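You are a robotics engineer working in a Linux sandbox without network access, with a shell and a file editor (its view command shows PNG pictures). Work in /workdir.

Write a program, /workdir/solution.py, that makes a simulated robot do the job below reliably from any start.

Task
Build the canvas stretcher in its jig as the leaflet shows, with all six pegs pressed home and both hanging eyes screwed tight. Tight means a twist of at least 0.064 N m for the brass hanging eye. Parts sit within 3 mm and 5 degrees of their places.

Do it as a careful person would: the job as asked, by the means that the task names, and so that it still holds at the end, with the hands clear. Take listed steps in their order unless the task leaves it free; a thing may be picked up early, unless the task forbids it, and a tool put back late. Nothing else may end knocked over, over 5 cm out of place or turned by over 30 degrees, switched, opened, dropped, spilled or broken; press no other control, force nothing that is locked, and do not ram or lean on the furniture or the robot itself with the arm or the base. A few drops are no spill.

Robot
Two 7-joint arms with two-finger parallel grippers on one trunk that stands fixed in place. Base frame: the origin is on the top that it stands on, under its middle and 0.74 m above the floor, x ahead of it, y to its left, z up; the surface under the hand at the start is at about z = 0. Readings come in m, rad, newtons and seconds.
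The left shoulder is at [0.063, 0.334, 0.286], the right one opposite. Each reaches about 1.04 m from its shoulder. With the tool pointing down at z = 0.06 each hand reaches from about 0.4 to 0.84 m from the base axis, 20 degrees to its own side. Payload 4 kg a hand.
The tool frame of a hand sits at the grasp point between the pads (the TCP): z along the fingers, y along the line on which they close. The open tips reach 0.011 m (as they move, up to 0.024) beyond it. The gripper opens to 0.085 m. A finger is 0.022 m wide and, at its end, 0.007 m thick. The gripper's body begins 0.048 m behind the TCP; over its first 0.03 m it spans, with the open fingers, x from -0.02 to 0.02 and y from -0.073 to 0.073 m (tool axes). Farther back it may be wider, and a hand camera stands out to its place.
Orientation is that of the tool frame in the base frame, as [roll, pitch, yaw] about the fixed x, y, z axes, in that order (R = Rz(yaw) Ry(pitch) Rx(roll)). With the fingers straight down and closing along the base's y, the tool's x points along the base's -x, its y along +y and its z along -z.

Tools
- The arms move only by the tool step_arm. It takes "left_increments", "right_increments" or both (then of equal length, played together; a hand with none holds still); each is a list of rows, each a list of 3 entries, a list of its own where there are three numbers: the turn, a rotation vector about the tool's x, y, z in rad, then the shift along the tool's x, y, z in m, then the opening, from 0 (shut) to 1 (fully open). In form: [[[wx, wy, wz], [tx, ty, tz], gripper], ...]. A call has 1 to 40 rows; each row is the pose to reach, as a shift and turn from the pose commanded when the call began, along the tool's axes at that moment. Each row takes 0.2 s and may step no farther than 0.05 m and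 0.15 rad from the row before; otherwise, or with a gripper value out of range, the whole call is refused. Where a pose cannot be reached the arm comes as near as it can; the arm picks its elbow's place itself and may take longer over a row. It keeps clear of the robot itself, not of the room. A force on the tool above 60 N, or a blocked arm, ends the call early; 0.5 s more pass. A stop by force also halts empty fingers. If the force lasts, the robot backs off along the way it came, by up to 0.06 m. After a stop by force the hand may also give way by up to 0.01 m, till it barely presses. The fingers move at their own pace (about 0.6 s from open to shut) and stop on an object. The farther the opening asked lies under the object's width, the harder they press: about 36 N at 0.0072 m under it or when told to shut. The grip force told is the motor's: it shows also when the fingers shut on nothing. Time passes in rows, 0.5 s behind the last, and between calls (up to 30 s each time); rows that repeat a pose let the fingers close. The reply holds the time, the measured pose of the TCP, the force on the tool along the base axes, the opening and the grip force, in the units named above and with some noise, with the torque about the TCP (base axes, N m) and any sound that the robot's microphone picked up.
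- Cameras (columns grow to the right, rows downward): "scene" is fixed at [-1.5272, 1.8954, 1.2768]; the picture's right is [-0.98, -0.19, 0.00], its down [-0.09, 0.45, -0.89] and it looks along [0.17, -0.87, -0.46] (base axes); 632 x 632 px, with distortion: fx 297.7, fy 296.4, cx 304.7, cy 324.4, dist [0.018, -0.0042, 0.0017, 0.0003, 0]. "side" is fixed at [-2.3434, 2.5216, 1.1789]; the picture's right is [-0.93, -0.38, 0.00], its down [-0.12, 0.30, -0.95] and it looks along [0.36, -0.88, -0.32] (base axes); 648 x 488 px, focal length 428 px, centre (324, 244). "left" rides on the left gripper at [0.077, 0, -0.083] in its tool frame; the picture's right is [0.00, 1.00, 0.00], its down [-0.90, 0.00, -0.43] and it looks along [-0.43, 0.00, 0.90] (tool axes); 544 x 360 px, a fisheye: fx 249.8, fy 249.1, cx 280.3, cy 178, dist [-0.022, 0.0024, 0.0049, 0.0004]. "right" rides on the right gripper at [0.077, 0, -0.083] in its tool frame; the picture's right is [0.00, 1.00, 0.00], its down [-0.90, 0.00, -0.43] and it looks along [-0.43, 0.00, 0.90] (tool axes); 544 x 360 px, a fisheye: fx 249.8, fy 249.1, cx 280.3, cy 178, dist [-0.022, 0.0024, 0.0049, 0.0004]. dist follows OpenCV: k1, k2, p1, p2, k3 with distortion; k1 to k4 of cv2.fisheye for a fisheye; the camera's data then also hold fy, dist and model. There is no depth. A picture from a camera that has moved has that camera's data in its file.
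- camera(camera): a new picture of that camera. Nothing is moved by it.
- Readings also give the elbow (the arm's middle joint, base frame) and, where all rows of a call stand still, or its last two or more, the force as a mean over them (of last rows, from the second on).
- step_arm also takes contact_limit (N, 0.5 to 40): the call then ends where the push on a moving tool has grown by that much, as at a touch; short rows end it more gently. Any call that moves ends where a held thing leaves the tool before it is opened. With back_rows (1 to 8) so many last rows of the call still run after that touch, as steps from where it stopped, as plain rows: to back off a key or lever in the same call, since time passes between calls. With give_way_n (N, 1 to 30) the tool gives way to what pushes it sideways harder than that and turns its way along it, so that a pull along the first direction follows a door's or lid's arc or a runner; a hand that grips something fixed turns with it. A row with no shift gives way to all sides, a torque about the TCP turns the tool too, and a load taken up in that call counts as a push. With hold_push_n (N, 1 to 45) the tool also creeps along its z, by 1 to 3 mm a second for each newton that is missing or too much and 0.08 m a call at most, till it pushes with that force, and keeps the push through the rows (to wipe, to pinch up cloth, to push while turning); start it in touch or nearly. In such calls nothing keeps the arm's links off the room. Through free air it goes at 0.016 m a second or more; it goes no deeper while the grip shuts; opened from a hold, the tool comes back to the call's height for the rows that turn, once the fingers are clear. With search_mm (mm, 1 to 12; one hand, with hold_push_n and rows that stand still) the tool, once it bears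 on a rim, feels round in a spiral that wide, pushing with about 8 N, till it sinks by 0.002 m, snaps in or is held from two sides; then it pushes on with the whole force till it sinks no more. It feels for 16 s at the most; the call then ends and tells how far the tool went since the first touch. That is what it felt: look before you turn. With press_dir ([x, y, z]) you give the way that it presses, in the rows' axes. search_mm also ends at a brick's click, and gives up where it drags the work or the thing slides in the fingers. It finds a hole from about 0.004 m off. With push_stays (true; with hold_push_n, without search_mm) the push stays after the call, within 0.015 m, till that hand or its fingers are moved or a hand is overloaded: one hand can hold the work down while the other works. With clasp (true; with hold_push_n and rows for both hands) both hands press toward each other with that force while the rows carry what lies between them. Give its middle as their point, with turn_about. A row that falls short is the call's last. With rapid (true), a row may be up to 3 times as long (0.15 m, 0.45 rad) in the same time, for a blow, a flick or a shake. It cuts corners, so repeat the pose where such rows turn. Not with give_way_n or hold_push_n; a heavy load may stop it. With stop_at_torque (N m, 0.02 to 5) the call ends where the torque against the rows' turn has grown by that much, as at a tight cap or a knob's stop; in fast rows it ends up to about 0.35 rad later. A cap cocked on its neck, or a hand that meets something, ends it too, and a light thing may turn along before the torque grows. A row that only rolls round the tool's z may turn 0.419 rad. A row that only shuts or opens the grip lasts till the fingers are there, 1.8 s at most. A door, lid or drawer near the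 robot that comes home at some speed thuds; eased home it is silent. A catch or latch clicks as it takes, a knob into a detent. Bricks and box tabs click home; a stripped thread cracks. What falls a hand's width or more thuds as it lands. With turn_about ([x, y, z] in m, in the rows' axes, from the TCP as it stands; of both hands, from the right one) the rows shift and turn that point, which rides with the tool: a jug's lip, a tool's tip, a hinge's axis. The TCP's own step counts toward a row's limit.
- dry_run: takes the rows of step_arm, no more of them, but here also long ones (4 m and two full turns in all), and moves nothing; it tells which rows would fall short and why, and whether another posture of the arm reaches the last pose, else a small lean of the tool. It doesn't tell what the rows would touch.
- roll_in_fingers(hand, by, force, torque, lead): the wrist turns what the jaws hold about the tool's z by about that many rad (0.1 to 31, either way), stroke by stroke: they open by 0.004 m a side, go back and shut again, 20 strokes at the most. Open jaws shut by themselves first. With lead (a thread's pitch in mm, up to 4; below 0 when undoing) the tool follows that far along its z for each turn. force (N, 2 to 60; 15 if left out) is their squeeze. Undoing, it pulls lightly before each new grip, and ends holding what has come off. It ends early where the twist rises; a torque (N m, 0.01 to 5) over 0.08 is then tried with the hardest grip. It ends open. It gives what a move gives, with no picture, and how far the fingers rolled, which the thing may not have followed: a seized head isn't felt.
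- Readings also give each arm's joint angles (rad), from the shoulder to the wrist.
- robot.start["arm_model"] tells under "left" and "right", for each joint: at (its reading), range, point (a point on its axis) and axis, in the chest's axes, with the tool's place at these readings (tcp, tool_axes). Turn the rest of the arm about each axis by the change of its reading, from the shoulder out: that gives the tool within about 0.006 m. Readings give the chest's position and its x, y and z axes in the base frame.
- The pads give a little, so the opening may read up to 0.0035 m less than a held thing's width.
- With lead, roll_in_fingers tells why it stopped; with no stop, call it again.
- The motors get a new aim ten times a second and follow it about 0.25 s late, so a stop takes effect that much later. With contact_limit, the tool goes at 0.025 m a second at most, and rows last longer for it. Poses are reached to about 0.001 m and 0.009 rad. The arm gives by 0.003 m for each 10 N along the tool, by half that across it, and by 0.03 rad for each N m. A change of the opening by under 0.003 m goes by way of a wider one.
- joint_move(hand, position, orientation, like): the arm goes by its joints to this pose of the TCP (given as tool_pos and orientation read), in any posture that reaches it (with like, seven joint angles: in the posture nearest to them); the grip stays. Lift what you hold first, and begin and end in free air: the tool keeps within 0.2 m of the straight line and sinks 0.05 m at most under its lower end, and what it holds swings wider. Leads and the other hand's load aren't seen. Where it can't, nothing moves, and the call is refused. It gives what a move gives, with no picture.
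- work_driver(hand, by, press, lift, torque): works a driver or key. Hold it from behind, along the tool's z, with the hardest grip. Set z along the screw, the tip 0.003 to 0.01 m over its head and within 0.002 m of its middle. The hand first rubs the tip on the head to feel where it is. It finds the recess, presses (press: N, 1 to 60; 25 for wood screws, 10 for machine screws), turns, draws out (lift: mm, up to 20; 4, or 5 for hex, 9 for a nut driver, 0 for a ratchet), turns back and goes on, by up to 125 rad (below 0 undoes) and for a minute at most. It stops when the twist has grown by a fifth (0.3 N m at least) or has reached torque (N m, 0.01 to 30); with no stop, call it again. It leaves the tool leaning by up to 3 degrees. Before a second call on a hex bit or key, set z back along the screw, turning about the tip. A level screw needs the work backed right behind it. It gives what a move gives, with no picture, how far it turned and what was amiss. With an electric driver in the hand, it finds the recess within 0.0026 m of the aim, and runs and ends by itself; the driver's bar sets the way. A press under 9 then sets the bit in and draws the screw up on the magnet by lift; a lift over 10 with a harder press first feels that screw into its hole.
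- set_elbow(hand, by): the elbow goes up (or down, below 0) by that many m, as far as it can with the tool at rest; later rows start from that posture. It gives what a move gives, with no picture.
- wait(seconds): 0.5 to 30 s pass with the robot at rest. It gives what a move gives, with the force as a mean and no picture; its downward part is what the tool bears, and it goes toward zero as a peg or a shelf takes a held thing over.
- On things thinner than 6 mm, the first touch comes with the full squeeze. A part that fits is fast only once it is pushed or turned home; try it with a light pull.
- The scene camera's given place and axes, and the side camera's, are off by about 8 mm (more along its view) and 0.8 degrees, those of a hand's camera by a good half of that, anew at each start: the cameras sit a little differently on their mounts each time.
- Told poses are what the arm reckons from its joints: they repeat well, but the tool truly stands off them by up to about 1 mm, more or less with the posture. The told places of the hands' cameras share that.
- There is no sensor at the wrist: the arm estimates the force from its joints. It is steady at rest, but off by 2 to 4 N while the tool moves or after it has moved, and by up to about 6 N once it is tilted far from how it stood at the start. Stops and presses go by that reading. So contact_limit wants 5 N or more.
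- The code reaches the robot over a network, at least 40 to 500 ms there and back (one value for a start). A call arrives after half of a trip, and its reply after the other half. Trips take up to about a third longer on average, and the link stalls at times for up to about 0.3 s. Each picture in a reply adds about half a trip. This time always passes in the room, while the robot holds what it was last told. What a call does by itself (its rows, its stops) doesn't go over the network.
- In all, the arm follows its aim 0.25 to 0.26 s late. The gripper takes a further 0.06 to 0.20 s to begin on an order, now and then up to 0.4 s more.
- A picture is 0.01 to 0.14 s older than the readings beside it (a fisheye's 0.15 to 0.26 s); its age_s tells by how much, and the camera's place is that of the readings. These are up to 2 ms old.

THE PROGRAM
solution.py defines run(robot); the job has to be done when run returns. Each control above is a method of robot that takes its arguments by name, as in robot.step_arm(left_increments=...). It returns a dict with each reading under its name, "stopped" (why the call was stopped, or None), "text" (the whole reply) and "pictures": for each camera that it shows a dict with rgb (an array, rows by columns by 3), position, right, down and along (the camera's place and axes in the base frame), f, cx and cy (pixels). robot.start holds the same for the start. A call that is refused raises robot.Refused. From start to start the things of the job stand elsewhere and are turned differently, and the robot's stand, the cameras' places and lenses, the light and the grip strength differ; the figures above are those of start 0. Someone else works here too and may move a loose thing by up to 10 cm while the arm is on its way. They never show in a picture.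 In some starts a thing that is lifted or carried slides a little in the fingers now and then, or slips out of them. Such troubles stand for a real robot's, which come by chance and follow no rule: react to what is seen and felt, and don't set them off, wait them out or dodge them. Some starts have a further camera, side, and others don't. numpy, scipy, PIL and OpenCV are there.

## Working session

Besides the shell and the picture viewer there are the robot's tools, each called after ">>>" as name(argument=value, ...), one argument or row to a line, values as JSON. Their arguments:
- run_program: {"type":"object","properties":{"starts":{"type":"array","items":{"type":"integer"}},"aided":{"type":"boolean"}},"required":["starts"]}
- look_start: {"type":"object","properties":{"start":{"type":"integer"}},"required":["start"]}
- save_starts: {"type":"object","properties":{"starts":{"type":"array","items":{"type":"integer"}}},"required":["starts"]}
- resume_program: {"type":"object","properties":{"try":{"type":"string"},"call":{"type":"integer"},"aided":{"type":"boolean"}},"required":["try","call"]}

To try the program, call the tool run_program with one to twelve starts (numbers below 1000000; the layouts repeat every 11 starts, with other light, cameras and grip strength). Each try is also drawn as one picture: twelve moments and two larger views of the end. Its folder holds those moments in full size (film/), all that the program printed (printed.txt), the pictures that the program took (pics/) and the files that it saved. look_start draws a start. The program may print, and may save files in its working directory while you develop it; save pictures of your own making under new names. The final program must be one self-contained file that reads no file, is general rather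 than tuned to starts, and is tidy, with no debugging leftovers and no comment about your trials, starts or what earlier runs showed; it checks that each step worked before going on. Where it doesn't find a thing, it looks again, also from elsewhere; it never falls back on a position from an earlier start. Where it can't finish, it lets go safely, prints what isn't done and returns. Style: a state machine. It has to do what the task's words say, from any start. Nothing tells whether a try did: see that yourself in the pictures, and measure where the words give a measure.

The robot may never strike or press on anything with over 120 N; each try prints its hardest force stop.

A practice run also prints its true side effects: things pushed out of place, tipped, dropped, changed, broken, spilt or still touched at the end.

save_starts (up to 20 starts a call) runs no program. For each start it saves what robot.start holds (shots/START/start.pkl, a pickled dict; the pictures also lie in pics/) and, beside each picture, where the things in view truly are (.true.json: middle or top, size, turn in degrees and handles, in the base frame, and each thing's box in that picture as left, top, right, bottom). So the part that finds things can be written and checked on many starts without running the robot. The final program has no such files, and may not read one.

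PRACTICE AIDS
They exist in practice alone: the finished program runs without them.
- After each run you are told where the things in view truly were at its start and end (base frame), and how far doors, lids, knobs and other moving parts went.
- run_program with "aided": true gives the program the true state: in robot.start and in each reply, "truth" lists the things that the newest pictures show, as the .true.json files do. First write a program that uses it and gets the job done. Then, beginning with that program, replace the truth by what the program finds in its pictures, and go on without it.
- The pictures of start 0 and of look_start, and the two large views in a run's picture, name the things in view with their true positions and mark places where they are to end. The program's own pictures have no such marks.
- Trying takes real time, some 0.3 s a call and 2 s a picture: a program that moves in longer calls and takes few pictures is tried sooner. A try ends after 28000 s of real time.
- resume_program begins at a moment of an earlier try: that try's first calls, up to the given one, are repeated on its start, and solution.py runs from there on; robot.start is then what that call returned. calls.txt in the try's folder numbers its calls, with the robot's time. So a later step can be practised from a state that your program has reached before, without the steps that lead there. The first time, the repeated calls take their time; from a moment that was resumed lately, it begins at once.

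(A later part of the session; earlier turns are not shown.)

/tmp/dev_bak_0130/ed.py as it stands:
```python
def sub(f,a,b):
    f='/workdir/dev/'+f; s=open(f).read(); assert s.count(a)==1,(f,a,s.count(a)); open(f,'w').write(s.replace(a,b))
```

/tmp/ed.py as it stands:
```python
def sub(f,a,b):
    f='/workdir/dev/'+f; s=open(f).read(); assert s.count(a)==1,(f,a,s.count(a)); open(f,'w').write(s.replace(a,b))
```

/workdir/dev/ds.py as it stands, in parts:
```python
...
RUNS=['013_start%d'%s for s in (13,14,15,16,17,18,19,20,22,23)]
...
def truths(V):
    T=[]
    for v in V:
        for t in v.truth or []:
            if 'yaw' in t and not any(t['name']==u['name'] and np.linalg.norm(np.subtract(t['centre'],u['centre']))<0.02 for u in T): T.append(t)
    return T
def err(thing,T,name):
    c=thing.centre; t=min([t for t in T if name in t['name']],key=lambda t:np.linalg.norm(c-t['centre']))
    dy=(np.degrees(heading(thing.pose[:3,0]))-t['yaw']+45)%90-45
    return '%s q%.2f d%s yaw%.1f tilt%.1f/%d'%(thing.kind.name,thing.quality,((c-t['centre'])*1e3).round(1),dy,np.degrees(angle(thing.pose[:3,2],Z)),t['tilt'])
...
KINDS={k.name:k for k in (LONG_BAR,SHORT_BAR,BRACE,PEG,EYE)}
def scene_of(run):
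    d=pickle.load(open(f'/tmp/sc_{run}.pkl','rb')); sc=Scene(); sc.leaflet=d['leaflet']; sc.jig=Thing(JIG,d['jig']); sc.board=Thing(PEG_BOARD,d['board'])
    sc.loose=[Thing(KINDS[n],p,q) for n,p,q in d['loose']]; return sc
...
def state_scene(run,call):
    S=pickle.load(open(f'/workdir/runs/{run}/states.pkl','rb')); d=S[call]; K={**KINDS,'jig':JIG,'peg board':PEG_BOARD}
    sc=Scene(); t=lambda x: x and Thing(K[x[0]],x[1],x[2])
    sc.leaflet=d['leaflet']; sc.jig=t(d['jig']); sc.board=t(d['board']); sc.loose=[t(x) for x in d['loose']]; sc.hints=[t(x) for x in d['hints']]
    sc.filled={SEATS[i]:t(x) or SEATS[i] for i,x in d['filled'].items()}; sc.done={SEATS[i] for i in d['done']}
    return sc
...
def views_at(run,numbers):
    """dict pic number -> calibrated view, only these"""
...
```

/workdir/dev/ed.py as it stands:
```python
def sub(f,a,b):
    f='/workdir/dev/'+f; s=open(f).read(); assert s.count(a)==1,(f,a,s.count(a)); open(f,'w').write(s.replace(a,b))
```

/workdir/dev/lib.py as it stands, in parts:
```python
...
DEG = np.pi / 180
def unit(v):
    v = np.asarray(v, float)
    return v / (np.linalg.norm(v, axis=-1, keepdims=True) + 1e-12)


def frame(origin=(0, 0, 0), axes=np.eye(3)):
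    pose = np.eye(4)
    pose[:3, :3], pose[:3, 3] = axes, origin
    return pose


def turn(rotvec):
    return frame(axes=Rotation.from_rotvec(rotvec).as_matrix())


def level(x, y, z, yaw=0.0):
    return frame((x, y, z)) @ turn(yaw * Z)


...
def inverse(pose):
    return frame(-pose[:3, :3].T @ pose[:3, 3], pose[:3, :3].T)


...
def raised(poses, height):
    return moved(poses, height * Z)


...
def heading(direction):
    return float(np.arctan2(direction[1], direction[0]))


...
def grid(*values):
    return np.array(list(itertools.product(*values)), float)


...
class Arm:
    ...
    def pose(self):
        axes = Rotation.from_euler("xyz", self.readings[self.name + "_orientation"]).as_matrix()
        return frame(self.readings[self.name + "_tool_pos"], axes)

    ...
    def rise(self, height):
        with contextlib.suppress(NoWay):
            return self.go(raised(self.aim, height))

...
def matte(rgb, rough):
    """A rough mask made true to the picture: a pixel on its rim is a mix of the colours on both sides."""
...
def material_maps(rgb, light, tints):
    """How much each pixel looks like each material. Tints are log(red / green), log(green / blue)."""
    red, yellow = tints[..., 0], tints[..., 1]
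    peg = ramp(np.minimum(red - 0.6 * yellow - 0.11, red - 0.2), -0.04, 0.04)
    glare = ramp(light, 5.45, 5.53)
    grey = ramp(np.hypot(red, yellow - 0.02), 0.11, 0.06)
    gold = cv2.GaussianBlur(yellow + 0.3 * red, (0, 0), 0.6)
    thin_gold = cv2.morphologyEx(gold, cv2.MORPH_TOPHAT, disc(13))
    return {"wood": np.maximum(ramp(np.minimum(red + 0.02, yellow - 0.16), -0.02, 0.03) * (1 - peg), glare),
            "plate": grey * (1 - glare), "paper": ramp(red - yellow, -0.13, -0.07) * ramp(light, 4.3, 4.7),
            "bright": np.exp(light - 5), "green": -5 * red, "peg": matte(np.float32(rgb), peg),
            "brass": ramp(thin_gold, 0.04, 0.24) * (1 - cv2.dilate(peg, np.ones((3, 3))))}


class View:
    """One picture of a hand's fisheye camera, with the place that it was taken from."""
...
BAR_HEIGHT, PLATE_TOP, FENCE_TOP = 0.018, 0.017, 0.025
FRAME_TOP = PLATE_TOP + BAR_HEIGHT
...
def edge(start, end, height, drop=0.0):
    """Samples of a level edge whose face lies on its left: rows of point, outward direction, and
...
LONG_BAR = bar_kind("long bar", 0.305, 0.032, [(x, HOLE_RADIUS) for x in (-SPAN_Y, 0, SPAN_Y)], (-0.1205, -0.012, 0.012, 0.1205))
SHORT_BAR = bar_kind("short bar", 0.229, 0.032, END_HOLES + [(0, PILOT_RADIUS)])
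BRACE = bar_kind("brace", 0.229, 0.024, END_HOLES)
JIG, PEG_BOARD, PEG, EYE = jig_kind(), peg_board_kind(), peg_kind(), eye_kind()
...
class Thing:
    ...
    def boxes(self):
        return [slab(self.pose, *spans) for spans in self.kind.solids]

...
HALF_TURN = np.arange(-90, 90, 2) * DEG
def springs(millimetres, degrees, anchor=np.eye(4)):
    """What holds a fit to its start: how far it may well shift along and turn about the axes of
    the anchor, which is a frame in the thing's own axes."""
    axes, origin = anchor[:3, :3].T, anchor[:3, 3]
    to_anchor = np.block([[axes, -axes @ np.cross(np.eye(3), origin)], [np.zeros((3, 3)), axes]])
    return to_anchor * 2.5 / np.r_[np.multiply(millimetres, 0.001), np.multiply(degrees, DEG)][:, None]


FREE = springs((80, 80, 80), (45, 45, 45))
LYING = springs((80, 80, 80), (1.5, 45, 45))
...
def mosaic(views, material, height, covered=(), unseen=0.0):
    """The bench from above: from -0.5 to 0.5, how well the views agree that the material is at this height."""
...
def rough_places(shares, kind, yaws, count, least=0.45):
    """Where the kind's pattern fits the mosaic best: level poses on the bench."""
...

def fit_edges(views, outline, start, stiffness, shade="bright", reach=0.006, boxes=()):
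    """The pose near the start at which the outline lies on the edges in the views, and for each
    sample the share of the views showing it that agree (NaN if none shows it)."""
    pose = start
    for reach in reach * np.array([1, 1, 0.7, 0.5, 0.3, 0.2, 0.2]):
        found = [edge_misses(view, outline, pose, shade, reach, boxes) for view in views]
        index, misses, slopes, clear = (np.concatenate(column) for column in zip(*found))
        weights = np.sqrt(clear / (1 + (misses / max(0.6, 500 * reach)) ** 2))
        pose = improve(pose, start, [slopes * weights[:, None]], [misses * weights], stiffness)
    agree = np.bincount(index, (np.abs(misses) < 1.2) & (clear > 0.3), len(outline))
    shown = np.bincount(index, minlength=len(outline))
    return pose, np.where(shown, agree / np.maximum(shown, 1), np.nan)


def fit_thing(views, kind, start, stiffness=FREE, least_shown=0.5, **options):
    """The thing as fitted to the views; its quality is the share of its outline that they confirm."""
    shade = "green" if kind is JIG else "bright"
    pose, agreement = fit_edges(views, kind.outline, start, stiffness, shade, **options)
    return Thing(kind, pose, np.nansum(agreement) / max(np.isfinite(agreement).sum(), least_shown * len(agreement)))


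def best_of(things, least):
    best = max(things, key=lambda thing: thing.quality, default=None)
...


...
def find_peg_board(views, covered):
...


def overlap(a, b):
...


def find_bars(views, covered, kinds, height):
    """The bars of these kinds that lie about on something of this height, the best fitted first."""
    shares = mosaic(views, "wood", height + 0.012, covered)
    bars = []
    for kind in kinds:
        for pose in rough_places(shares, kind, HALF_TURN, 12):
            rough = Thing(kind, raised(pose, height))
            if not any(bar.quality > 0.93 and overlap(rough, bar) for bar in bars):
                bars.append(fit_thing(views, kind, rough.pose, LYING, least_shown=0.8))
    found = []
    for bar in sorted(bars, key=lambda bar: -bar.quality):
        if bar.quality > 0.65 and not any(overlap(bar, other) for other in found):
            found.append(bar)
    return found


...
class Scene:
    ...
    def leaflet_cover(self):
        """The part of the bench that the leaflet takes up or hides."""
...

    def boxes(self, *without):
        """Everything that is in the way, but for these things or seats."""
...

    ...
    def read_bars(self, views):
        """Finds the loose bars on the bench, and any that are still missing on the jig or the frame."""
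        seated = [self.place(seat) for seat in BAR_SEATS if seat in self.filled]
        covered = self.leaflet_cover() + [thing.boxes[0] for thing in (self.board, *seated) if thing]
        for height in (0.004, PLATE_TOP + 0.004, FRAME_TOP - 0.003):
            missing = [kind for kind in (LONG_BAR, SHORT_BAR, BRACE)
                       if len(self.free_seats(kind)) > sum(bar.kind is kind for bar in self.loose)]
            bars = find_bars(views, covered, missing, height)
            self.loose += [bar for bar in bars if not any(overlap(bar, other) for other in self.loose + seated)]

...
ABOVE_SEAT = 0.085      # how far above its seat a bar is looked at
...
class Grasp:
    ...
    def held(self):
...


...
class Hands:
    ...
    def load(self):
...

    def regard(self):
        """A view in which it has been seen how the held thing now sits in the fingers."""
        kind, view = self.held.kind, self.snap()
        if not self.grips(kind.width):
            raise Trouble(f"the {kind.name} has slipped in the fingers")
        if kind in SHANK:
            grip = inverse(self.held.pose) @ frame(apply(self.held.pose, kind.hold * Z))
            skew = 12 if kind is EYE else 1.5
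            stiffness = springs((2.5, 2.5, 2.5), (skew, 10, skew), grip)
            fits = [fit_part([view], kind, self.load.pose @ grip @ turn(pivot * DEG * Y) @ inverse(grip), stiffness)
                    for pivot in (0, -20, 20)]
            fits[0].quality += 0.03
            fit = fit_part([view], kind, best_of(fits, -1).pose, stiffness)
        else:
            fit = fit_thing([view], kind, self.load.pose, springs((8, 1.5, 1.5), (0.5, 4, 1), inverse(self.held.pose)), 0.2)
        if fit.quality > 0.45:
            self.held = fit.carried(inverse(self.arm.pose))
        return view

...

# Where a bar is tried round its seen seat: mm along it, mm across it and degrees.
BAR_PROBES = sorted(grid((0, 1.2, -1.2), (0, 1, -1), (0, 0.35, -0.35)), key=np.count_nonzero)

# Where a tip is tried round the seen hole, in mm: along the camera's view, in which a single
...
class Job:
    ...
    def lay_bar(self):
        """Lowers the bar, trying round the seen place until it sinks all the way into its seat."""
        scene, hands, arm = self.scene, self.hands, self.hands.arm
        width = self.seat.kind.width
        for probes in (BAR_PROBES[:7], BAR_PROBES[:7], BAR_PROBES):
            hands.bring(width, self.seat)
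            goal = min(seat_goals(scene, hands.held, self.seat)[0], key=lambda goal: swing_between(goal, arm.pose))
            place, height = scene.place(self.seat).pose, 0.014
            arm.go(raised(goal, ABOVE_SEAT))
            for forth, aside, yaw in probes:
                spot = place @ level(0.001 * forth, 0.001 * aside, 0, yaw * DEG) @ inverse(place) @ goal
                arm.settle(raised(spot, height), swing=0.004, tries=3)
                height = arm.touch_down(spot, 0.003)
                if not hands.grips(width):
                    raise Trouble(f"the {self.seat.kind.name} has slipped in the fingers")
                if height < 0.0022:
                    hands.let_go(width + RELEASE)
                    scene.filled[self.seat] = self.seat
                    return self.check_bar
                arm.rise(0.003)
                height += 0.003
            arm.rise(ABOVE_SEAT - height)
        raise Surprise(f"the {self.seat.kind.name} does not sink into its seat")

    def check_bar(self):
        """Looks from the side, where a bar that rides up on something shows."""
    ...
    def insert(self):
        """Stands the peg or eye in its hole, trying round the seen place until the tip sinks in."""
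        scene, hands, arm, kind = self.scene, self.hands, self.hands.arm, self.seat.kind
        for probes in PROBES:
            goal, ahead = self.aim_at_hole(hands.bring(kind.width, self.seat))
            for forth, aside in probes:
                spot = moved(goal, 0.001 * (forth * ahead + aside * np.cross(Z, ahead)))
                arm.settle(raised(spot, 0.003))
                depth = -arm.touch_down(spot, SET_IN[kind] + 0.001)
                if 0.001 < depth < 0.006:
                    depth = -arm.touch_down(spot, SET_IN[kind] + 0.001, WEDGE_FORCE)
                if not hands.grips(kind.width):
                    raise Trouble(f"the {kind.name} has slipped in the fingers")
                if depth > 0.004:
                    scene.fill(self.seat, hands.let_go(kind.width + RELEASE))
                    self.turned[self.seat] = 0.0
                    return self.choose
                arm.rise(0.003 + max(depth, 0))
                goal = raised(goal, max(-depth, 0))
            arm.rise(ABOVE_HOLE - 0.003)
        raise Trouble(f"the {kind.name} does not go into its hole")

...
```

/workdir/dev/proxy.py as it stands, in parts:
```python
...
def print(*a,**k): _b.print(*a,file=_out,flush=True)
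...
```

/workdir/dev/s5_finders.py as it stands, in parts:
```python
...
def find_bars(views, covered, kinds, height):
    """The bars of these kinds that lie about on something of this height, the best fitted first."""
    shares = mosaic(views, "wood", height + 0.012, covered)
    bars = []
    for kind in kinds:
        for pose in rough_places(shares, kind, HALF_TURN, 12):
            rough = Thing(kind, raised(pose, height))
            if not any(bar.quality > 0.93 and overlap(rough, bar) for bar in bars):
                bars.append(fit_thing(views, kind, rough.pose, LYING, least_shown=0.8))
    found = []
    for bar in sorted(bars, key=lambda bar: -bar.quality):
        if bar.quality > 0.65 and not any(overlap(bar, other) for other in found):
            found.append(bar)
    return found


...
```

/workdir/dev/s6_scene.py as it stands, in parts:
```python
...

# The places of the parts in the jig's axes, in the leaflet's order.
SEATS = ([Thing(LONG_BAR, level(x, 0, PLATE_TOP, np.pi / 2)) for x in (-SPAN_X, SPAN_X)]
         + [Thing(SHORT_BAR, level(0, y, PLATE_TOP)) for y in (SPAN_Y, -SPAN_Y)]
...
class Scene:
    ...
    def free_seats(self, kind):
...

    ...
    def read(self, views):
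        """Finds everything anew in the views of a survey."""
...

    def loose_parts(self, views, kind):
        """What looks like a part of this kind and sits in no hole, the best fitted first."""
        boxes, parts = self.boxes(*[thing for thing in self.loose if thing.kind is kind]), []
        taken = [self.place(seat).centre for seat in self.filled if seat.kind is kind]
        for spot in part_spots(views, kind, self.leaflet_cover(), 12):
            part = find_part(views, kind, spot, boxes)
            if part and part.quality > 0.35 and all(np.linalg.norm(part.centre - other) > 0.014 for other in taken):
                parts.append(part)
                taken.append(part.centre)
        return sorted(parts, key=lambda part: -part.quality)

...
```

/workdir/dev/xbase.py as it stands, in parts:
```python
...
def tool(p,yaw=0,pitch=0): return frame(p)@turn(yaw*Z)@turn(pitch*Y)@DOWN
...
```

```bash
cd /workdir; cat /tmp/c.py; ls /tmp/*.py /tmp/*.pkl; ls runs | tr '\n' ' '; cat dev/build.py; free -m
```

```text
from ds import *
import lib
D=pickle.load(open('/tmp/inhand.pkl','rb'))
def shoulders(): 
    y=0.016; return np.vstack([edge((x,s*y),(x,-s*y),BAR_HEIGHT) for x,s in ((-0.1205,1),(-0.012,-1),(0.012,1),(0.1205,-1))])
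def fine(o): return o
O=LONG_BAR.outline; ishole=np.abs(np.abs(O[:,1])-0.016)>1e-6; ishole&=np.abs(O[:,0])<0.15
S=shoulders()
VAR={'A':(O,'bright'),'B':(np.vstack([O,S]),'bright'),'B2':(np.vstack([O,S,S]),'bright'),'Bl':(np.vstack([O,S]),'light'),'Bb':(np.vstack([O,S]),'both'),'Ab':(O,'both'),'Br':(np.vstack([O,S]),'redlog'),'Ar':(O,'redlog')}
R={}
for run,n,kind,T,d in D:
    if kind!='long bar' or T['tilt']>4: continue
    v=View.__new__(View); v.__dict__.update(d); v.free=np.float32(v.free)
    logs=np.log(cv2.GaussianBlur(v.rgb.astype(np.float32),(0,0),0.6)+8); light=logs[...,:2].mean(2); tints=-np.diff(logs)-d['cast']
    v.maps=material_maps(v.rgb,light,tints); v.maps['light']=light*0.6; v.maps['both']=np.float32(tints.sum(-1))*0.7+0.5*v.maps['bright']
    v.maps['redlog']=np.float32(tints.sum(-1))*0.5+0.4*light
    ax=v.tool[:3,0]*[1,1,0]; s=f'{run[4:]} {n}'
    for name,(out,shade) in VAR.items():
        es=[]
        for sh in (0,-0.003,0.003,-0.006,0.006):
            st=level(*T['centre'],heading(ax))@frame((sh,0,-0.009))
            pose,ag=fit_edges([v],out,st,springs((8,1.5,1.5),(0.5,4,1),inverse(st)@v.tool),shade)
            e=(Thing(LONG_BAR,pose).centre-T['centre'])*1e3; es.append([e@unit(ax),e@np.cross(Z,unit(ax)),e[2],np.nanmean(ag)])
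        R.setdefault(name,[]).append(es)
for k,r in R.items():
    r=np.array(r); print(k,len(r),'along mean %.2f'%r[:,0,0].mean(),'rms by start',np.sqrt((r[...,0]**2).mean(0)).round(2),'>1.5mm',(np.abs(r[...,0])>1.5).sum(0),'across',r[:,0,1].std().round(2),'z',r[:,0,2].mean().round(2),r[:,0,2].std().round(2),'q',r[:,0,3].mean().round(2),r[:,0,3].min().round(2))
/tmp/a.py
/tmp/b.py
/tmp/c.py
/tmp/e.py
/tmp/e2.py
/tmp/ed.py
/tmp/fix_015_start22.pkl
/tmp/fix_016_start22.pkl
/tmp/fix_017_start22.pkl
/tmp/fix_018_start14.pkl
/tmp/fix_018_start17.pkl
/tmp/fix_018_start19.pkl
/tmp/fix_018_start21.pkl
/tmp/fix_020_start25.pkl
/tmp/fix_020_start28.pkl
/tmp/fix_020_start30.pkl
/tmp/fix_020_start31.pkl
/tmp/fix_021_start34.pkl
/tmp/fix_021_start35.pkl
/tmp/fix_021_start36.pkl
/tmp/fix_021_start38.pkl
/tmp/fix_022_start33.pkl
/tmp/fix_022_start37.pkl
/tmp/fix_022_start39.pkl
/tmp/fix_022_start40.pkl
/tmp/fix_022_start42.pkl
/tmp/fx4.pkl
/tmp/g.py
/tmp/g1.pkl
/tmp/g2.pkl
/tmp/inhand.pkl
/tmp/l.py
/tmp/lay.py
/tmp/prof.py
/tmp/r.py
/tmp/sc_013_start13.pkl
/tmp/sc_013_start14.pkl
/tmp/sc_013_start15.pkl
/tmp/sc_013_start16.pkl
/tmp/sc_013_start17.pkl
/tmp/sc_013_start18.pkl
/tmp/sc_013_start19.pkl
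/tmp/sc_013_start20.pkl
/tmp/sc_013_start22.pkl
/tmp/sc_013_start23.pkl
/tmp/t.py
/tmp/t1.py
/tmp/t10.py
/tmp/t11.py
/tmp/t12.py
/tmp/t13.py
/tmp/t14.py
/tmp/t15.py
/tmp/t2.py
/tmp/t3.py
/tmp/t4.py
/tmp/t5.py
/tmp/t6.py
/tmp/t7.py
/tmp/t8.py
/tmp/t9.py
/tmp/u1.py
/tmp/u2.py
/tmp/u3.py
/tmp/u4.py
/tmp/u5.py
/tmp/u6.py
/tmp/u7.py
002_start0 003_start0 003_start10 003_start6 004_start0 005_start0 006_start0 007_start0 008_start0 009_start0 010_start0 011_start0 012_start0 013_start13 013_start14 013_start15 013_start16 013_start17 013_start18 013_start19 013_start20 013_start21 013_start22 013_start23 014_start18 015_start22 016_start22 017_start22 018_start14 018_start17 018_start19 018_start21 019_start19 020_start25 020_start28 020_start30 020_start31 021_start34 021_start35 021_start36 021_start38 022_start33 022_start37 022_start39 022_start40 022_start42 022_start43 #!/usr/bin/env python3
"""build.py [final | experiment.py]"""
import sys,glob
src=''.join(open(f).read() for f in sorted(glob.glob('/workdir/dev/s[0-9]_*.py')))
open('/workdir/dev/lib.py','w').write(src)
if len(sys.argv)>1 and sys.argv[1]=='lib': sys.exit()
if len(sys.argv)>1 and sys.argv[1]=='final': src=src.rstrip()+'\n'
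else:
    for f in sys.argv[1:]: src+='\n'+open(f).read()
    src+='\n'+open('/workdir/dev/proxy.py').read()
compile(src,'solution.py','exec')
open('/workdir/solution.py','w').write(src)
               total        used        free      shared  buff/cache   available
Mem:            3984         355        3040          13         810        3629
Swap:              0           0           0
```

```bash
cd /workdir; cp -r dev /tmp/dev_bak_0300; cat > /tmp/s1.py <<'E'
from ds import *
import lib
orig=lib.material_maps
mode=['bright']
def mm(rgb,light,tints):
    m=orig(rgb,light,tints); m['b0']=m['bright']; m['b1']=np.float32(tints.sum(-1))*0.5+0.4*light; return m
lib.material_maps=mm
NAMES={'long bar':'long','short bar':'short','brace':'brace','peg board':'peg board'}
R={}
for run in RUNS:
    V,arms=load(run); T=truths(V); sc=scene_of(run)
    for sh in ('b0','b1'):
        for v in V: v.maps['bright']=v.maps[sh]
        cov=sc.leaflet_cover()+[sc.board.boxes[0]]
        bars=find_bars(V,cov,(LONG_BAR,SHORT_BAR,BRACE),0.004)
        b=find_peg_board(V,sc.leaflet_cover())
        E=[]
        for t in bars:
            u=min([u for u in T if NAMES[t.kind.name] in u['name']],key=lambda u:np.linalg.norm(t.centre-u['centre']))
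            e=(t.centre-u['centre'])@t.pose[:3,:3]*1e3; E.append([*e,t.quality]); R.setdefault(sh,[]).append([*e,t.quality])
        E=np.array(E); print(run,sh,len(bars),'maxerr',np.abs(E[:,:3]).max(0).round(1),'q',E[:,3].round(2),'board',b and (round(b.quality,2),((b.centre-sc.board.centre)*1e3).round(1)),flush=True)
for k,r in R.items(): r=np.array(r); print(k,r.mean(0).round(2),r.std(0).round(2))
E
time dev/py /tmp/s1.py
```

```text
013_start13 b0 5 maxerr [0.9 4.  4.4] q [0.81 0.81 0.8  0.79 0.78] board (np.float64(0.77), array([0.2, 0.6, 0.7]))
013_start13 b1 4 maxerr [0.7 3.6 4.6] q [0.73 0.72 0.72 0.7 ] board (np.float64(0.73), array([0.3, 0.5, 0.6]))
013_start14 b0 2 maxerr [3.4 3.4 1.7] q [0.69 0.66] board NoneTraceback (most recent call last):
  File "/tmp/s1.py", line 21, in <module>
    E=np.array(E); print(run,sh,len(bars),'maxerr',np.abs(E[:,:3]).max(0).round(1),'q',E[:,3].round(2),'board',b and (round(b.quality,2),((b.centre-sc.board.centre)*1e3).round(1)),flush=True)
                                                          ~^^^^^^
IndexError: too many indices for array: array is 1-dimensional, but 2 were indexed

real	0m22.143s
user	0m21.536s
sys	0m0.813s
```

```bash
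cd /workdir; sed -i 's/V,arms=load(run); T=truths/calibrated(run); V,arms=load(run); T=truths/' /tmp/s1.py; time dev/py /tmp/s1.py
```

```text
013_start13 b0 5 maxerr [0.4 0.8 0.7] q [1.   0.99 0.99 0.99 0.99] board (np.float64(0.97), array([ 1. ,  0.5, -0.2]))
013_start13 b1 5 maxerr [0.6 0.9 0.3] q [0.9  0.84 0.83 0.8  0.78] board (np.float64(0.87), array([ 0.9,  0.7, -0.2]))
013_start14 b0 5 maxerr [0.6 0.4 0.7] q [1.   1.   0.98 0.98 0.97] board (np.float64(1.0), array([ 0.2,  1. , -0.1]))
013_start14 b1 3 maxerr [1.  0.5 1.3] q [0.68 0.66 0.66] board (np.float64(0.73), array([0.3, 1. , 0.2]))
013_start15 b0 5 maxerr [0.5 0.3 0.5] q [1.   1.   0.99 0.98 0.98] board (np.float64(0.98), array([-0.8,  0.2, -0.4]))
013_start15 b1 5 maxerr [0.7 0.3 0.5] q [0.96 0.95 0.92 0.91 0.82] board (np.float64(0.92), array([-0.9,  0.2, -0.4]))
013_start16 b0 5 maxerr [0.1 0.4 0.5] q [1.   1.   1.   0.99 0.97] board (np.float64(0.99), array([-0.8,  0.8, -0. ]))
013_start16 b1 5 maxerr [0.5 0.5 0.9] q [0.78 0.75 0.74 0.67 0.66] board (np.float64(0.86), array([-0.8,  0.7,  0.2]))
013_start17 b0 4 maxerr [0.5 0.8 0.6] q [0.99 0.99 0.96 0.68] board None
013_start17 b1 3 maxerr [0.7 0.9 0.1] q [0.89 0.86 0.81] board None
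013_start18 b0 5 maxerr [0.8 1.1 0.7] q [0.99 0.98 0.97 0.92 0.91] board (np.float64(0.93), array([-0.5, -0.9, -0.7]))
013_start18 b1 5 maxerr [0.6 1.  1. ] q [0.93 0.91 0.89 0.83 0.81] board (np.float64(0.88), array([-0.7, -1. , -0.6]))
013_start19 b0 5 maxerr [0.6 0.6 0.2] q [1.   1.   0.99 0.97 0.97] board (np.float64(0.99), array([ 0.3, -1. ,  0.1]))
013_start19 b1 5 maxerr [0.9 0.7 0.7] q [0.96 0.94 0.94 0.93 0.91] board (np.float64(0.95), array([ 0.3, -1. ,  0.2]))
013_start20 b0 5 maxerr [0.5 0.7 0.5] q [1.   1.   0.99 0.99 0.98] board (np.float64(0.98), array([-1.5, -0.2, -0.5]))
013_start20 b1 5 maxerr [0.8 0.8 0.6] q [0.89 0.87 0.79 0.78 0.73] board (np.float64(0.86), array([-1.7, -0.2, -0.2]))
013_start22 b0 5 maxerr [0.6 0.9 1. ] q [1.   1.   1.   0.99 0.98] board (np.float64(0.99), array([-1.1, -0. ,  0.2]))
013_start22 b1 5 maxerr [0.7 0.7 0.6] q [0.94 0.89 0.86 0.81 0.78] board (np.float64(0.94), array([-1. , -0. ,  0.4]))
013_start23 b0 5 maxerr [0.2 0.6 0.7] q [0.99 0.99 0.98 0.97 0.96] board (np.float64(0.98), array([0.3, 1. , 0.6]))
013_start23 b1 5 maxerr [0.4 0.6 1. ] q [0.93 0.93 0.9  0.86 0.85] board (np.float64(0.94), array([0.3, 1. , 0.7]))
b0 [-0.1  -0.05  0.03  0.98] [0.35 0.47 0.44 0.05]
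b1 [-0.21 -0.05  0.29  0.84] [0.44 0.49 0.44 0.09]
real	2m50.808s
user	2m50.781s
sys	0m8.727s
```

```bash
cd /workdir; dev/py - <<'E'
from ed import sub
sub('s3_camera.py','''            "bright": np.exp(light - 5), "green": -5 * red, "peg": matte(np.float32(rgb), peg),
''','''            "bright": np.exp(light - 5), "warm": 0.5 * (red + yellow) + 0.4 * light, "green": -5 * red,
            "peg": matte(np.float32(rgb), peg),
''')
sub('s5_finders.py','''def fit_edges(views, outline, start, stiffness, shade="bright", reach=0.006, boxes=()):''','''def fit_edges(views, outline, start, stiffness, shade, reach=0.006, boxes=()):''')
sub('s5_finders.py','''def fit_thing(views, kind, start, stiffness=FREE, least_shown=0.5, **options):
    """The thing as fitted to the views; its quality is the share of its outline that they confirm."""
    shade = "green" if kind is JIG else "bright"
    pose, agreement = fit_edges(views, kind.outline, start, stiffness, shade, **options)
''','''def fit_thing(views, kind, start, stiffness=FREE, least_shown=0.5, shade="bright", **options):
    """The thing as fitted to the views; its quality is the share of its outline that they confirm."""
    pose, agreement = fit_edges(views, kind.outline, start, stiffness, "green" if kind is JIG else shade, **options)
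''')
E
cat > /tmp/c2.py <<'E'
from ds import *
import lib
D=pickle.load(open('/tmp/inhand.pkl','rb'))
R={}
for run,n,kind,T,d in D:
    if T['tilt']>4: continue
    K=KINDS[kind]
    v=View.__new__(View); v.__dict__.update(d); v.free=np.float32(v.free)
    logs=np.log(cv2.GaussianBlur(v.rgb.astype(np.float32),(0,0),0.6)+8); light=logs[...,:2].mean(2); tints=-np.diff(logs)-d['cast']
    v.maps=material_maps(v.rgb,light,tints)
    ax=v.tool[:3,0]*[1,1,0]
    for shade in ('bright','warm'):
      for multi in (0,1):
        es=[]
        for sh in (0,-0.004,0.004,-0.012,0.012):
            st=level(*T['centre'],heading(ax))@frame((sh,0,-0.009))
            stiff=springs((8,1.5,1.5),(0.5,4,1),inverse(st)@v.tool)
            fits=[fit_thing([v],K,st@frame(s*X),stiff,0.2,shade) for s in ((0,-0.009,0.009) if multi else (0,))]
            fits[0].quality+=0.02
            f=best_of(fits,-1)
            e=(f.centre-T['centre'])*1e3; es.append([e@unit(ax),e@np.cross(Z,unit(ax)),e[2],f.quality])
        R.setdefault((kind,shade,multi),[]).append(es)
for k,r in R.items():
    r=np.array(r); print(k,len(r),'mean %.2f'%r[:,0,0].mean(),'rms',np.sqrt((r[...,0]**2).mean(0)).round(2),'>1.5mm',(np.abs(r[...,0])>1.5).sum(0),'across',r[:,0,1].std().round(2),'z',r[:,0,2].mean().round(2),r[:,0,2].std().round(2),'q',r[:,0,3].mean().round(2),r[:,0,3].min().round(2))
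E
time dev/py /tmp/c2.py
```

```text
('long bar', 'bright', 0) 33 mean -0.08 rms [ 0.54  2.22  2.81 14.65  7.45] >1.5mm [ 0  6 16 33 30] across 0.43 z 0.23 0.32 q 0.75 0.45
('long bar', 'bright', 1) 33 mean -0.96 rms [2.41 2.04 2.94 3.28 3.05] >1.5mm [ 6  5 12  6 10] across 0.43 z 0.23 0.33 q 0.76 0.48
('long bar', 'warm', 0) 33 mean 0.32 rms [ 0.59  0.58  0.66 12.72  3.48] >1.5mm [ 0  0  0 32 17] across 0.46 z 0.4 0.36 q 0.81 0.55
('long bar', 'warm', 1) 33 mean 0.34 rms [0.67 0.62 0.72 2.67 0.7 ] >1.5mm [1 0 1 1 1] across 0.46 z 0.42 0.36 q 0.81 0.55
('short bar', 'bright', 0) 27 mean -0.08 rms [0.47 0.49 0.47 7.77 6.82] >1.5mm [ 0  0  0 12 12] across 0.46 z 0.08 0.25 q 0.86 0.68
('short bar', 'bright', 1) 27 mean -0.07 rms [0.48 0.5  0.46 0.52 0.47] >1.5mm [0 0 0 0 0] across 0.46 z 0.08 0.25 q 0.86 0.68
('short bar', 'warm', 0) 27 mean -0.01 rms [ 0.51  0.52  0.51 10.99  4.1 ] >1.5mm [ 0  0  0 21  2] across 0.46 z 0.24 0.24 q 0.87 0.67
('short bar', 'warm', 1) 27 mean 0.00 rms [0.52 0.52 0.51 0.54 0.54] >1.5mm [0 0 0 0 0] across 0.46 z 0.25 0.24 q 0.88 0.67
('brace', 'bright', 0) 13 mean -0.11 rms [ 0.8   1.31  1.89 11.74  8.53] >1.5mm [ 1  2  4 13 13] across 0.36 z -0.01 0.28 q 0.72 0.46
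('brace', 'bright', 1) 13 mean -0.13 rms [1.36 1.31 2.01 1.58 4.39] >1.5mm [3 3 4 3 7] across 0.36 z 0.04 0.25 q 0.72 0.46
('brace', 'warm', 0) 13 mean -0.52 rms [ 1.34  3.46  2.42 13.17 10.27] >1.5mm [ 4 10  6 13 12] across 0.36 z 0.26 0.34 q 0.62 0.36
('brace', 'warm', 1) 13 mean -0.55 rms [3.47 6.05 6.25 7.47 6.52] >1.5mm [6 9 9 9 7] across 0.36 z 0.27 0.37 q 0.64 0.4
real	0m19.843s
user	0m19.369s
sys	0m0.424s
```

```bash
cd /workdir; sed -i "s/for multi in (0,1):/for multi in (0.04,0.07):/; s/fits\[0\].quality+=0.02/fits[0].quality+=multi/" /tmp/c2.py; dev/py /tmp/c2.py; dev/tds 022_start43 | head -60
```

```text
('long bar', 'bright', 0.04) 33 mean -0.64 rms [1.94 2.22 2.68 4.   3.15] >1.5mm [ 4  6 12  6 11] across 0.43 z 0.23 0.32 q 0.77 0.48
('long bar', 'bright', 0.07) 33 mean -0.08 rms [0.54 2.22 2.56 4.   3.38] >1.5mm [ 0  6 11  6 12] across 0.43 z 0.23 0.32 q 0.8 0.5
('long bar', 'warm', 0.04) 33 mean 0.29 rms [0.62 0.6  0.67 3.6  0.71] >1.5mm [0 0 0 3 1] across 0.46 z 0.39 0.36 q 0.83 0.57
('long bar', 'warm', 0.07) 33 mean 0.29 rms [0.62 0.57 0.66 4.45 0.81] >1.5mm [0 0 0 5 2] across 0.46 z 0.39 0.36 q 0.86 0.6
('short bar', 'bright', 0.04) 27 mean -0.08 rms [0.47 0.49 0.47 0.55 0.47] >1.5mm [0 0 0 0 0] across 0.46 z 0.08 0.25 q 0.88 0.7
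('short bar', 'bright', 0.07) 27 mean -0.08 rms [0.47 0.49 0.47 0.56 0.48] >1.5mm [0 0 0 0 0] across 0.46 z 0.08 0.25 q 0.91 0.73
('short bar', 'warm', 0.04) 27 mean -0.01 rms [0.51 0.52 0.51 0.54 0.54] >1.5mm [0 0 0 0 0] across 0.46 z 0.24 0.24 q 0.89 0.69
('short bar', 'warm', 0.07) 27 mean -0.01 rms [0.51 0.52 0.51 0.54 0.54] >1.5mm [0 0 0 0 0] across 0.46 z 0.24 0.24 q 0.92 0.72
('brace', 'bright', 0.04) 13 mean -0.11 rms [0.8  1.25 1.46 1.58 4.45] >1.5mm [1 2 4 3 8] across 0.36 z -0.01 0.28 q 0.74 0.48
('brace', 'bright', 0.07) 13 mean -0.11 rms [0.8  1.25 1.44 3.63 4.56] >1.5mm [1 2 3 3 9] across 0.36 z -0.01 0.28 q 0.77 0.51
('brace', 'warm', 0.04) 13 mean -0.09 rms [2.55 4.88 6.23 7.95 7.23] >1.5mm [4 8 7 9 9] across 0.36 z 0.26 0.37 q 0.66 0.4
('brace', 'warm', 0.07) 13 mean -0.76 rms [1.64 4.93 2.94 7.95 7.23] >1.5mm [5 9 6 9 9] across 0.36 z 0.27 0.37 q 0.68 0.41
022_start43  SV B0:1, B1: !! SV !! SV !! SV B1:4,4,4,4,4,4,4,9,9,9,9,9,9,9,9,9,9,9,9,13,13,12,12,12,12,12,13,16,26, !! SV B1:5,0, B2:0, B3: !! SV !! !! SV !! SV !! SV !! SV !! SV !! SV !! SV !! SV !! SV !! SV !! SV !! SV !! SV !! SV !! SV !! SV !! SV !! SV !! SV !! SV !! SV !! SV !! SV !!
```

```bash
cd /workdir; dev/tds 021_start34 021_start35 021_start36 021_start38 022_start33 022_start37 022_start39 022_start40 022_start42; cat dev/tds; grep -n "seen\|TROUBLE\|^==" runs/022_start43/out.txt | sed -n 1,90p | cut -c1-150 | grep -v "wooden\|peg q\|eye q"
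```

```text
021_start34  SV B0:1, B1:1, B2:0, B3:1, B4:1, !! I5:-0,-8, I6:-0,-6, I7:-0,-8, I8:-0,-8, I9:-0,-8, !! SV SD I10:-0,-8, SD SD R I11:-2,-8, R I12:-2,-8,
021_start35  SV B0:6,5,5,5,5,0, B1:5,5,1, B2:0, B3:8,0, B4:-0, I5:-1,-7, I6:-0,-6, I7:-0,-8, I8:-0,-7, I9:1,-8, I10:0,-0,-1,-1,-0,-1,-1,0,-1,-0,-2,-8, SD R I11:-2,-8, I12:-3,-8,
021_start36  SV B0:5,0, B1:0, B2:0, B3:0, B4:-0, I5:-0,-7, I6:-0,-7, !! SV I7:-1,-9, I8:-0,-8, I9:-0,-7, I10:0,-7, R I11:-1,-8, !! SD R I12:-3,-8,
021_start38  SV B0:-0, B1:-0, B2:-0, !! !! SV B3:-0, B4:2,2,2,-0, I5:0,-2,-8, I6:-0,-8, I7:-1,-7, I8:-0,-0,-0,-0,-0,-0,0,-0,-1,0,-0,-1,-0,0,0,-0,-8, I9:-0,-8, I10:-0,-8, SD R I11:-2,-8, R I12:-2,-8,
022_start33  SV B0:1, B1:6,6,7,8,2, B2:0, B3:-0, B4:9,1, I5:1,-1,-4,-3,-4, !! SV I5:-2,-7, I6:-1,-8, I7:-0,-8, I8:-0,-7, I10:-0,-8, !! SV SD SD I9:-0,-7, R I11:-1,-8, SD R I12:-2,0,-7,
022_start37  SV B0:4,4,4,4,7,-0, B1:-0, B2:-0, B3:0, B4:-1, I5:-0,-6, I6:-0,-6, !! SV I7:-0,-6, I8:-0,-7, I9:1,-7, I10:-0,-7, R I11:-2,-8, SD R I12:-2,-8,
022_start39  SV B0:2, B1:2, B2:-1, B3:0, B4:0, I5:1,-9, I6:-0,-8, I7:-1,-8, I8:0,-7, SD I9:-1,-1,-3,-8, I10:-0,-8, !! R I11:-2,-8, !! SV !! SV !! SV !! SV !! SD R I12:-2,-8,
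022_start40  SV B0:5,5,5,5,5,5,5,4,4,4,4,4,4,4,8,7,6,5,5,1, B1:6,5,5,8,5,4,5,6,6,6,7,6,2, B2:1, B3:1, B4:1, I5:1,-8, I6:-0,-7, I7:-0,-7, I8:-1,-8, I9:-0,-8, SD I10:-2,-1,-8, !! SV R I11:-2,-8, R I12:-1,-8,
022_start42  SV B0:1, B1:5,5,5,5,0, B2:0, B3:0, B4:0, I5:-0,-8, I6:-0,-7, I7:-2,-8, !! SV !! SV I8:2,-8, SD I9:-1,-1,-4, I10:0,-8, !! R I11:-3,-8, SD R I12:-3,-8,
#!/bin/bash
# tds RUN... : touch-downs per lay_bar / insert, troubles
for r in "$@"; do echo -n "$r "; awk '/^== /{p=0} /^== lay_bar/{p=1;printf " B%s:",$NF} /^== insert/{p=1;printf " I%s:",$NF} /^== set_down/{printf " SD"} /^== survey/{printf " SV"} /^== right_eye/{printf " R"} /^!!/{printf " !!"} p&&/touch_down/{printf "%.0f,",$3} END{print ""}' runs/$r/out.txt; done
1:== survey t 0.0 call 0 left seat None
31:    seen jig q0.98 [302.9 -60.6   9.2] yaw-0.0 tilt0.1 | err [-0.1 -0.6 -3.8] true yaw -90 tilt 0
32:    seen peg board q1.00 [ 314.4 -440.4   13.2] yaw1.8 tilt0.0 | err [ -7.6 -65.4   0.2] true yaw -88 tilt 0
33:    seen short bar q1.00 [ 321.2 -340.3   15.2] yaw1.9 tilt0.2 | err [ 0.2 -0.3  0.2] true yaw 2 tilt 0
34:    seen short bar q1.00 [ 319.2 -278.4   15. ] yaw1.8 tilt0.3 | err [ 0.2 -0.4  0. ] true yaw 2 tilt 0
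35:    seen long bar q0.98 [347.1 410.6  13.3] yaw-21.8 tilt1.8 | err [ 0.1  0.6 -0.7] true yaw -22 tilt 4
36:    seen long bar q0.98 [375.5 289.2  15.1] yaw1.2 tilt0.6 | err [0.5 0.2 0.1] true yaw 1 tilt 0
37:    seen brace q0.91 [470.5 244.1  15. ] yaw-1.7 tilt0.2 | err [-0.5 -0.9 -0. ] true yaw -2 tilt 0
49:== plan t 79.4 call 42 right seat None
52:== pick t 98.1 call 43 left seat 0
56:    seen_again
66:== lay_bar t 114.4 call 53 left seat 0
81:== check_bar t 133.4 call 62 left seat 0
88:== plan t 138.9 call 65 left seat None
90:== pick t 138.9 call 65 left seat 1
94:    seen_again
104:== lay_bar t 156.8 call 75 left seat 1
109:!! TROUBLE stopped (left hand): the held thing left the tool; the commanded pose is now the measured one
110:== recover t 159.6 call 77 left seat 1
112:== survey t 160.5 call 78 left seat 1
141:    seen jig q0.94 [303.1 -60.3   9.3] yaw-0.0 tilt0.1 | err [ 0.1 -0.3 -3.7] true yaw -90 tilt 0
142:    seen peg board q0.99 [ 314.5 -440.3   13. ] yaw1.9 tilt0.0 | err [ -7.5 -65.3   0. ] true yaw -88 tilt 0
143:    seen short bar q1.00 [ 321.3 -340.2   15.1] yaw1.9 tilt0.3 | err [ 0.3 -0.2  0.1] true yaw 2 tilt 0
144:    seen short bar q1.00 [ 319.3 -278.1   14.9] yaw1.8 tilt0.3 | err [ 0.3 -0.1 -0.1] true yaw 2 tilt 0
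145:    seen brace q0.99 [470.6 244.1  15. ] yaw-1.6 tilt0.4 | err [-0.4 -0.9  0. ] true yaw -2 tilt 0
160:choose: no long bar is to be seen
161:!! TROUBLE no long bar is to be seen
162:== recover t 246.0 call 119 right seat None
164:== survey t 263.5 call 120 right seat None
193:    seen jig q0.93 [303.1 -60.9   9.5] yaw-0.1 tilt0.1 | err [ 0.1 -0.9 -3.5] true yaw -90 tilt 0
194:    seen peg board q1.00 [ 314.7 -440.4   13.1] yaw1.9 tilt0.0 | err [ -7.3 -65.4   0.1] true yaw -88 tilt 0
195:    seen short bar q1.00 [ 319.3 -278.3   14.9] yaw1.8 tilt0.4 | err [ 0.3 -0.3 -0.1] true yaw 2 tilt 0
196:    seen brace q1.00 [470.6 244.   15.1] yaw-1.7 tilt0.1 | err [-0.4 -1.   0.1] true yaw -2 tilt 0
197:    seen short bar q0.99 [ 321.4 -340.2   14.9] yaw1.9 tilt0.4 | err [ 0.4 -0.2 -0.1] true yaw 2 tilt 0
210:choose: no long bar is to be seen
211:!! TROUBLE no long bar is to be seen
212:== recover t 337.1 call 161 left seat None
214:== survey t 354.9 call 162 left seat None
242:    seen jig q0.95 [303.  -60.4   9.4] yaw-0.0 tilt0.1 | err [ 0.  -0.4 -3.6] true yaw -90 tilt 0
243:    seen peg board q0.98 [ 314.5 -440.5   13.2] yaw1.8 tilt0.0 | err [ -7.5 -65.5   0.2] true yaw -88 tilt 0
244:    seen short bar q1.00 [ 321.3 -340.3   15.2] yaw1.8 tilt0.2 | err [ 0.3 -0.3  0.2] true yaw 2 tilt 0
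245:    seen short bar q1.00 [ 319.3 -278.3   15.1] yaw1.8 tilt0.3 | err [ 0.3 -0.3  0.1] true yaw 2 tilt 0
246:    seen brace q0.99 [470.7 244.1  14.9] yaw-1.7 tilt0.4 | err [-0.3 -0.9 -0.1] true yaw -2 tilt 0
247:    seen long bar q0.66 [355.8 169.1  19.7] yaw-27.5 tilt2.5 | err [-0.2 -0.9 -0.3] true yaw -27 tilt 21
```

```bash
cd /workdir; dev/py - <<'E'
from ed import sub
# A: in-hand bar
sub('s8_hands.py','''            fit = fit_thing([view], kind, self.load.pose, springs((8, 1.5, 1.5), (0.5, 4, 1), inverse(self.held.pose)), 0.2)
''','''            stiffness, shade = springs((8, 1.5, 1.5), (0.5, 4, 1), inverse(self.held.pose)), "warm" if kind is LONG_BAR else "bright"
            fits = [fit_thing([view], kind, self.load.pose @ frame(slide * X), stiffness, 0.2, shade) for slide in (0, -0.009, 0.009)]
            fits[0].quality += 0.05
            fit = best_of(fits, -1)
''')
# B: probes
sub('s9_job.py','''# Where a bar is tried round its seen seat: mm along it, mm across it and degrees.
BAR_PROBES = sorted(grid((0, 1.2, -1.2), (0, 1, -1), (0, 0.35, -0.35)), key=np.count_nonzero)
''','''# Where a bar is tried round its seen seat: mm along it, mm across it and degrees. There is a new
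# look before each row.
BAR_PROBES = [[(0, 0, 0), (1.2, 0, 0), (-1.2, 0, 0), (0, 1, 0), (0, -1, 0)],
              [(0, 0, 0), (0, 0, 0.35), (0, 0, -0.35), (2.4, 0, 0), (-2.4, 0, 0), (3.6, 0, 0), (-3.6, 0, 0)],
              grid((0, 1.2, -1.2, 2.4, -2.4), (0, 1, -1), [0]), grid((0, 1.2, -1.2), (0, 1, -1), (0.35, -0.35))]
''')
sub('s9_job.py','''        for probes in (BAR_PROBES[:7], BAR_PROBES[:7], BAR_PROBES):''','''        for probes in BAR_PROBES:''')
sub('s9_job.py','''                arm.rise(0.003)
                height += 0.003
            arm.rise(ABOVE_SEAT - height)
''','''                arm.rise(0.003)
                height += 0.003
                if height > 0.0155:     # higher than on a fence: the bar has shifted in the fingers
                    break
            arm.rise(ABOVE_SEAT - height)
''')
sub('s9_job.py','''                if depth > 0.004:''','''                if depth > 0.005:''')
# C: rolled bars
sub('s5_finders.py','''def find_bars(views, covered, kinds, height):
    """The bars of these kinds that lie about on something of this height, the best fitted first."""
    shares = mosaic(views, "wood", height + 0.012, covered)
    bars = []
    for kind in kinds:
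        for pose in rough_places(shares, kind, HALF_TURN, 12):
            rough = Thing(kind, raised(pose, height))
            if not any(bar.quality > 0.93 and overlap(rough, bar) for bar in bars):
                bars.append(fit_thing(views, kind, rough.pose, LYING, least_shown=0.8))
''','''def find_bars(views, covered, kinds, height, rolls):
    """The bars of these kinds that lie about on something of this height, rolled about so, the best fitted first."""
    shares = mosaic(views, "wood", height + 0.012, covered)
    bars = []
    for kind in kinds:
        for pose, roll in itertools.product(rough_places(shares, kind, HALF_TURN, 12), rolls):
            rough = Thing(kind, raised(pose, height + BAR_HEIGHT / 2) @ turn(roll * DEG * X) @ frame(-BAR_HEIGHT / 2 * Z))
            if not any(bar.quality > 0.93 and overlap(rough, bar) for bar in bars):
                bars.append(fit_thing(views, kind, rough.pose, FREE if roll else LYING, least_shown=0.8))
''')
sub('s6_scene.py','''        """Finds the loose bars on the bench, and any that are still missing on the jig or the frame."""''',
'''        """Finds the loose bars on the bench; any that are still missing may lie on the jig or the frame, or lean on an edge."""''')
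sub('s6_scene.py','''        for height in (0.004, PLATE_TOP + 0.004, FRAME_TOP - 0.003):
''','''        for height, rolls in itertools.chain(itertools.product((0.004, PLATE_TOP + 0.004, FRAME_TOP - 0.003), [[0]]),
                                             itertools.product((0.008, PLATE_TOP + 0.008), [[-22, 22]])):
''')
sub('s6_scene.py','find_bars(views, covered, missing, height)','find_bars(views, covered, missing, height, rolls)')
E
cat > /tmp/s2.py <<'E'
from ds import *
import lib
run='022_start43'
L=pickle.load(open(f'/workdir/runs/{run}/log.pkl','rb'))
calls=[i for i,(n,k,r) in enumerate(L) if n=='camera']; del L
for lo,hi in ((78,119),(120,161),(162,205)):
    nums=[j for j,c in enumerate(calls) if lo<c<=hi]
    V=list(views_at(run,nums).values()); T=truths(V)
    S=pickle.load(open(f'/workdir/runs/{run}/states.pkl','rb')); sc=state_scene(run,min(k for k in S if k>=hi-3)); sc.loose=[]
    t=time.time(); sc.read_bars(V); print(len(V),time.time()-t)
    for b in sc.loose: print('  ',err(b,T,b.kind.name.split()[0]))
E
dev/py /tmp/s2.py
```

```text
13 5.837800979614258
   short bar q1.00 d[ 0.3 -0.2  0.1] yaw-0.1 tilt0.3/0
   short bar q1.00 d[ 0.3 -0.1 -0.1] yaw-0.2 tilt0.3/0
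   brace q0.99 d[-0.4 -0.9  0. ] yaw0.4 tilt0.4/0
   long bar q0.87 d[ 0.  -0.6  0.4] yaw-0.4 tilt20.7/21
13 6.469438076019287
   short bar q1.00 d[ 0.3 -0.3 -0.1] yaw-0.2 tilt0.4/0
   brace q1.00 d[-0.4 -1.   0.1] yaw0.3 tilt0.1/0
   short bar q0.99 d[ 0.4 -0.2 -0.1] yaw-0.1 tilt0.4/0
   long bar q0.91 d[-0.  -0.6  0.3] yaw-0.4 tilt20.9/21
13 4.4864959716796875
   short bar q1.00 d[ 0.3 -0.3  0.2] yaw-0.2 tilt0.2/0
   short bar q1.00 d[ 0.3 -0.3  0.1] yaw-0.2 tilt0.3/0
   brace q0.99 d[-0.3 -0.9 -0.1] yaw0.3 tilt0.4/0
   long bar q0.66 d[-0.2 -0.9 -0.3] yaw-0.5 tilt2.5/21
```

```bash
cd /workdir; dev/py - <<'E'
from ed import sub
sub('s5_finders.py','''    """The bars of these kinds that lie about on something of this height, rolled about so, the best fitted first."""''',
'''    """Fits of bars of these kinds that lie about on something of this height, rolled by about so many degrees."""''')
sub('s5_finders.py','''    found = []
    for bar in sorted(bars, key=lambda bar: -bar.quality):
''','''    return bars


def distinct(bars):
    """Of fits that overlap the best one, if it is good enough."""
    found = []
    for bar in sorted(bars, key=lambda bar: -bar.quality):
''')
s=open('/workdir/dev/s6_scene.py').read()
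a=s.index("        for height, rolls in itertools.chain"); b=s.index("    def loose_parts")
s=s[:a]+'''        for height, rolls in BAR_RESTS:
            missing = [kind for kind in (LONG_BAR, SHORT_BAR, BRACE)
                       if len(self.free_seats(kind)) > sum(bar.kind is kind and bar.quality > 0.85 for bar in self.loose)]
            bars = distinct(seated + self.loose + find_bars(views, covered, missing, height, rolls))
            self.loose = [bar for bar in bars if bar not in seated]

'''+s[b:]
s=s.replace('''
# The places of the parts in the jig's axes''','''
# How a loose bar may rest: the height of what is under it, and its rolls in degrees.
BAR_RESTS = [(0.004, [0]), (PLATE_TOP + 0.004, [0]), (FRAME_TOP - 0.003, [0]), (0.008, [-22, 22]), (PLATE_TOP + 0.008, [-22, 22])]

# The places of the parts in the jig's axes''')
open('/workdir/dev/s6_scene.py','w').write(s)
E
dev/py /tmp/s2.py
```

```text
13 6.5275349617004395
   short bar q1.00 d[ 0.3 -0.2  0.1] yaw-0.1 tilt0.3/0
   short bar q1.00 d[ 0.3 -0.1 -0.1] yaw-0.2 tilt0.3/0
   brace q0.99 d[-0.4 -0.9  0. ] yaw0.4 tilt0.4/0
   long bar q0.87 d[ 0.  -0.6  0.4] yaw-0.4 tilt20.7/21
13 6.462031126022339
   short bar q1.00 d[ 0.3 -0.3 -0.1] yaw-0.2 tilt0.4/0
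   brace q1.00 d[-0.4 -1.   0.1] yaw0.3 tilt0.1/0
   short bar q0.99 d[ 0.4 -0.2 -0.1] yaw-0.1 tilt0.4/0
   long bar q0.91 d[-0.  -0.6  0.3] yaw-0.4 tilt20.9/21
13 6.438241004943848
   short bar q1.00 d[ 0.3 -0.3  0.2] yaw-0.2 tilt0.2/0
   short bar q1.00 d[ 0.3 -0.3  0.1] yaw-0.2 tilt0.3/0
   brace q0.99 d[-0.3 -0.9 -0.1] yaw0.3 tilt0.4/0
   long bar q0.88 d[-0.1 -0.7  0.4] yaw-0.4 tilt18.2/21
```

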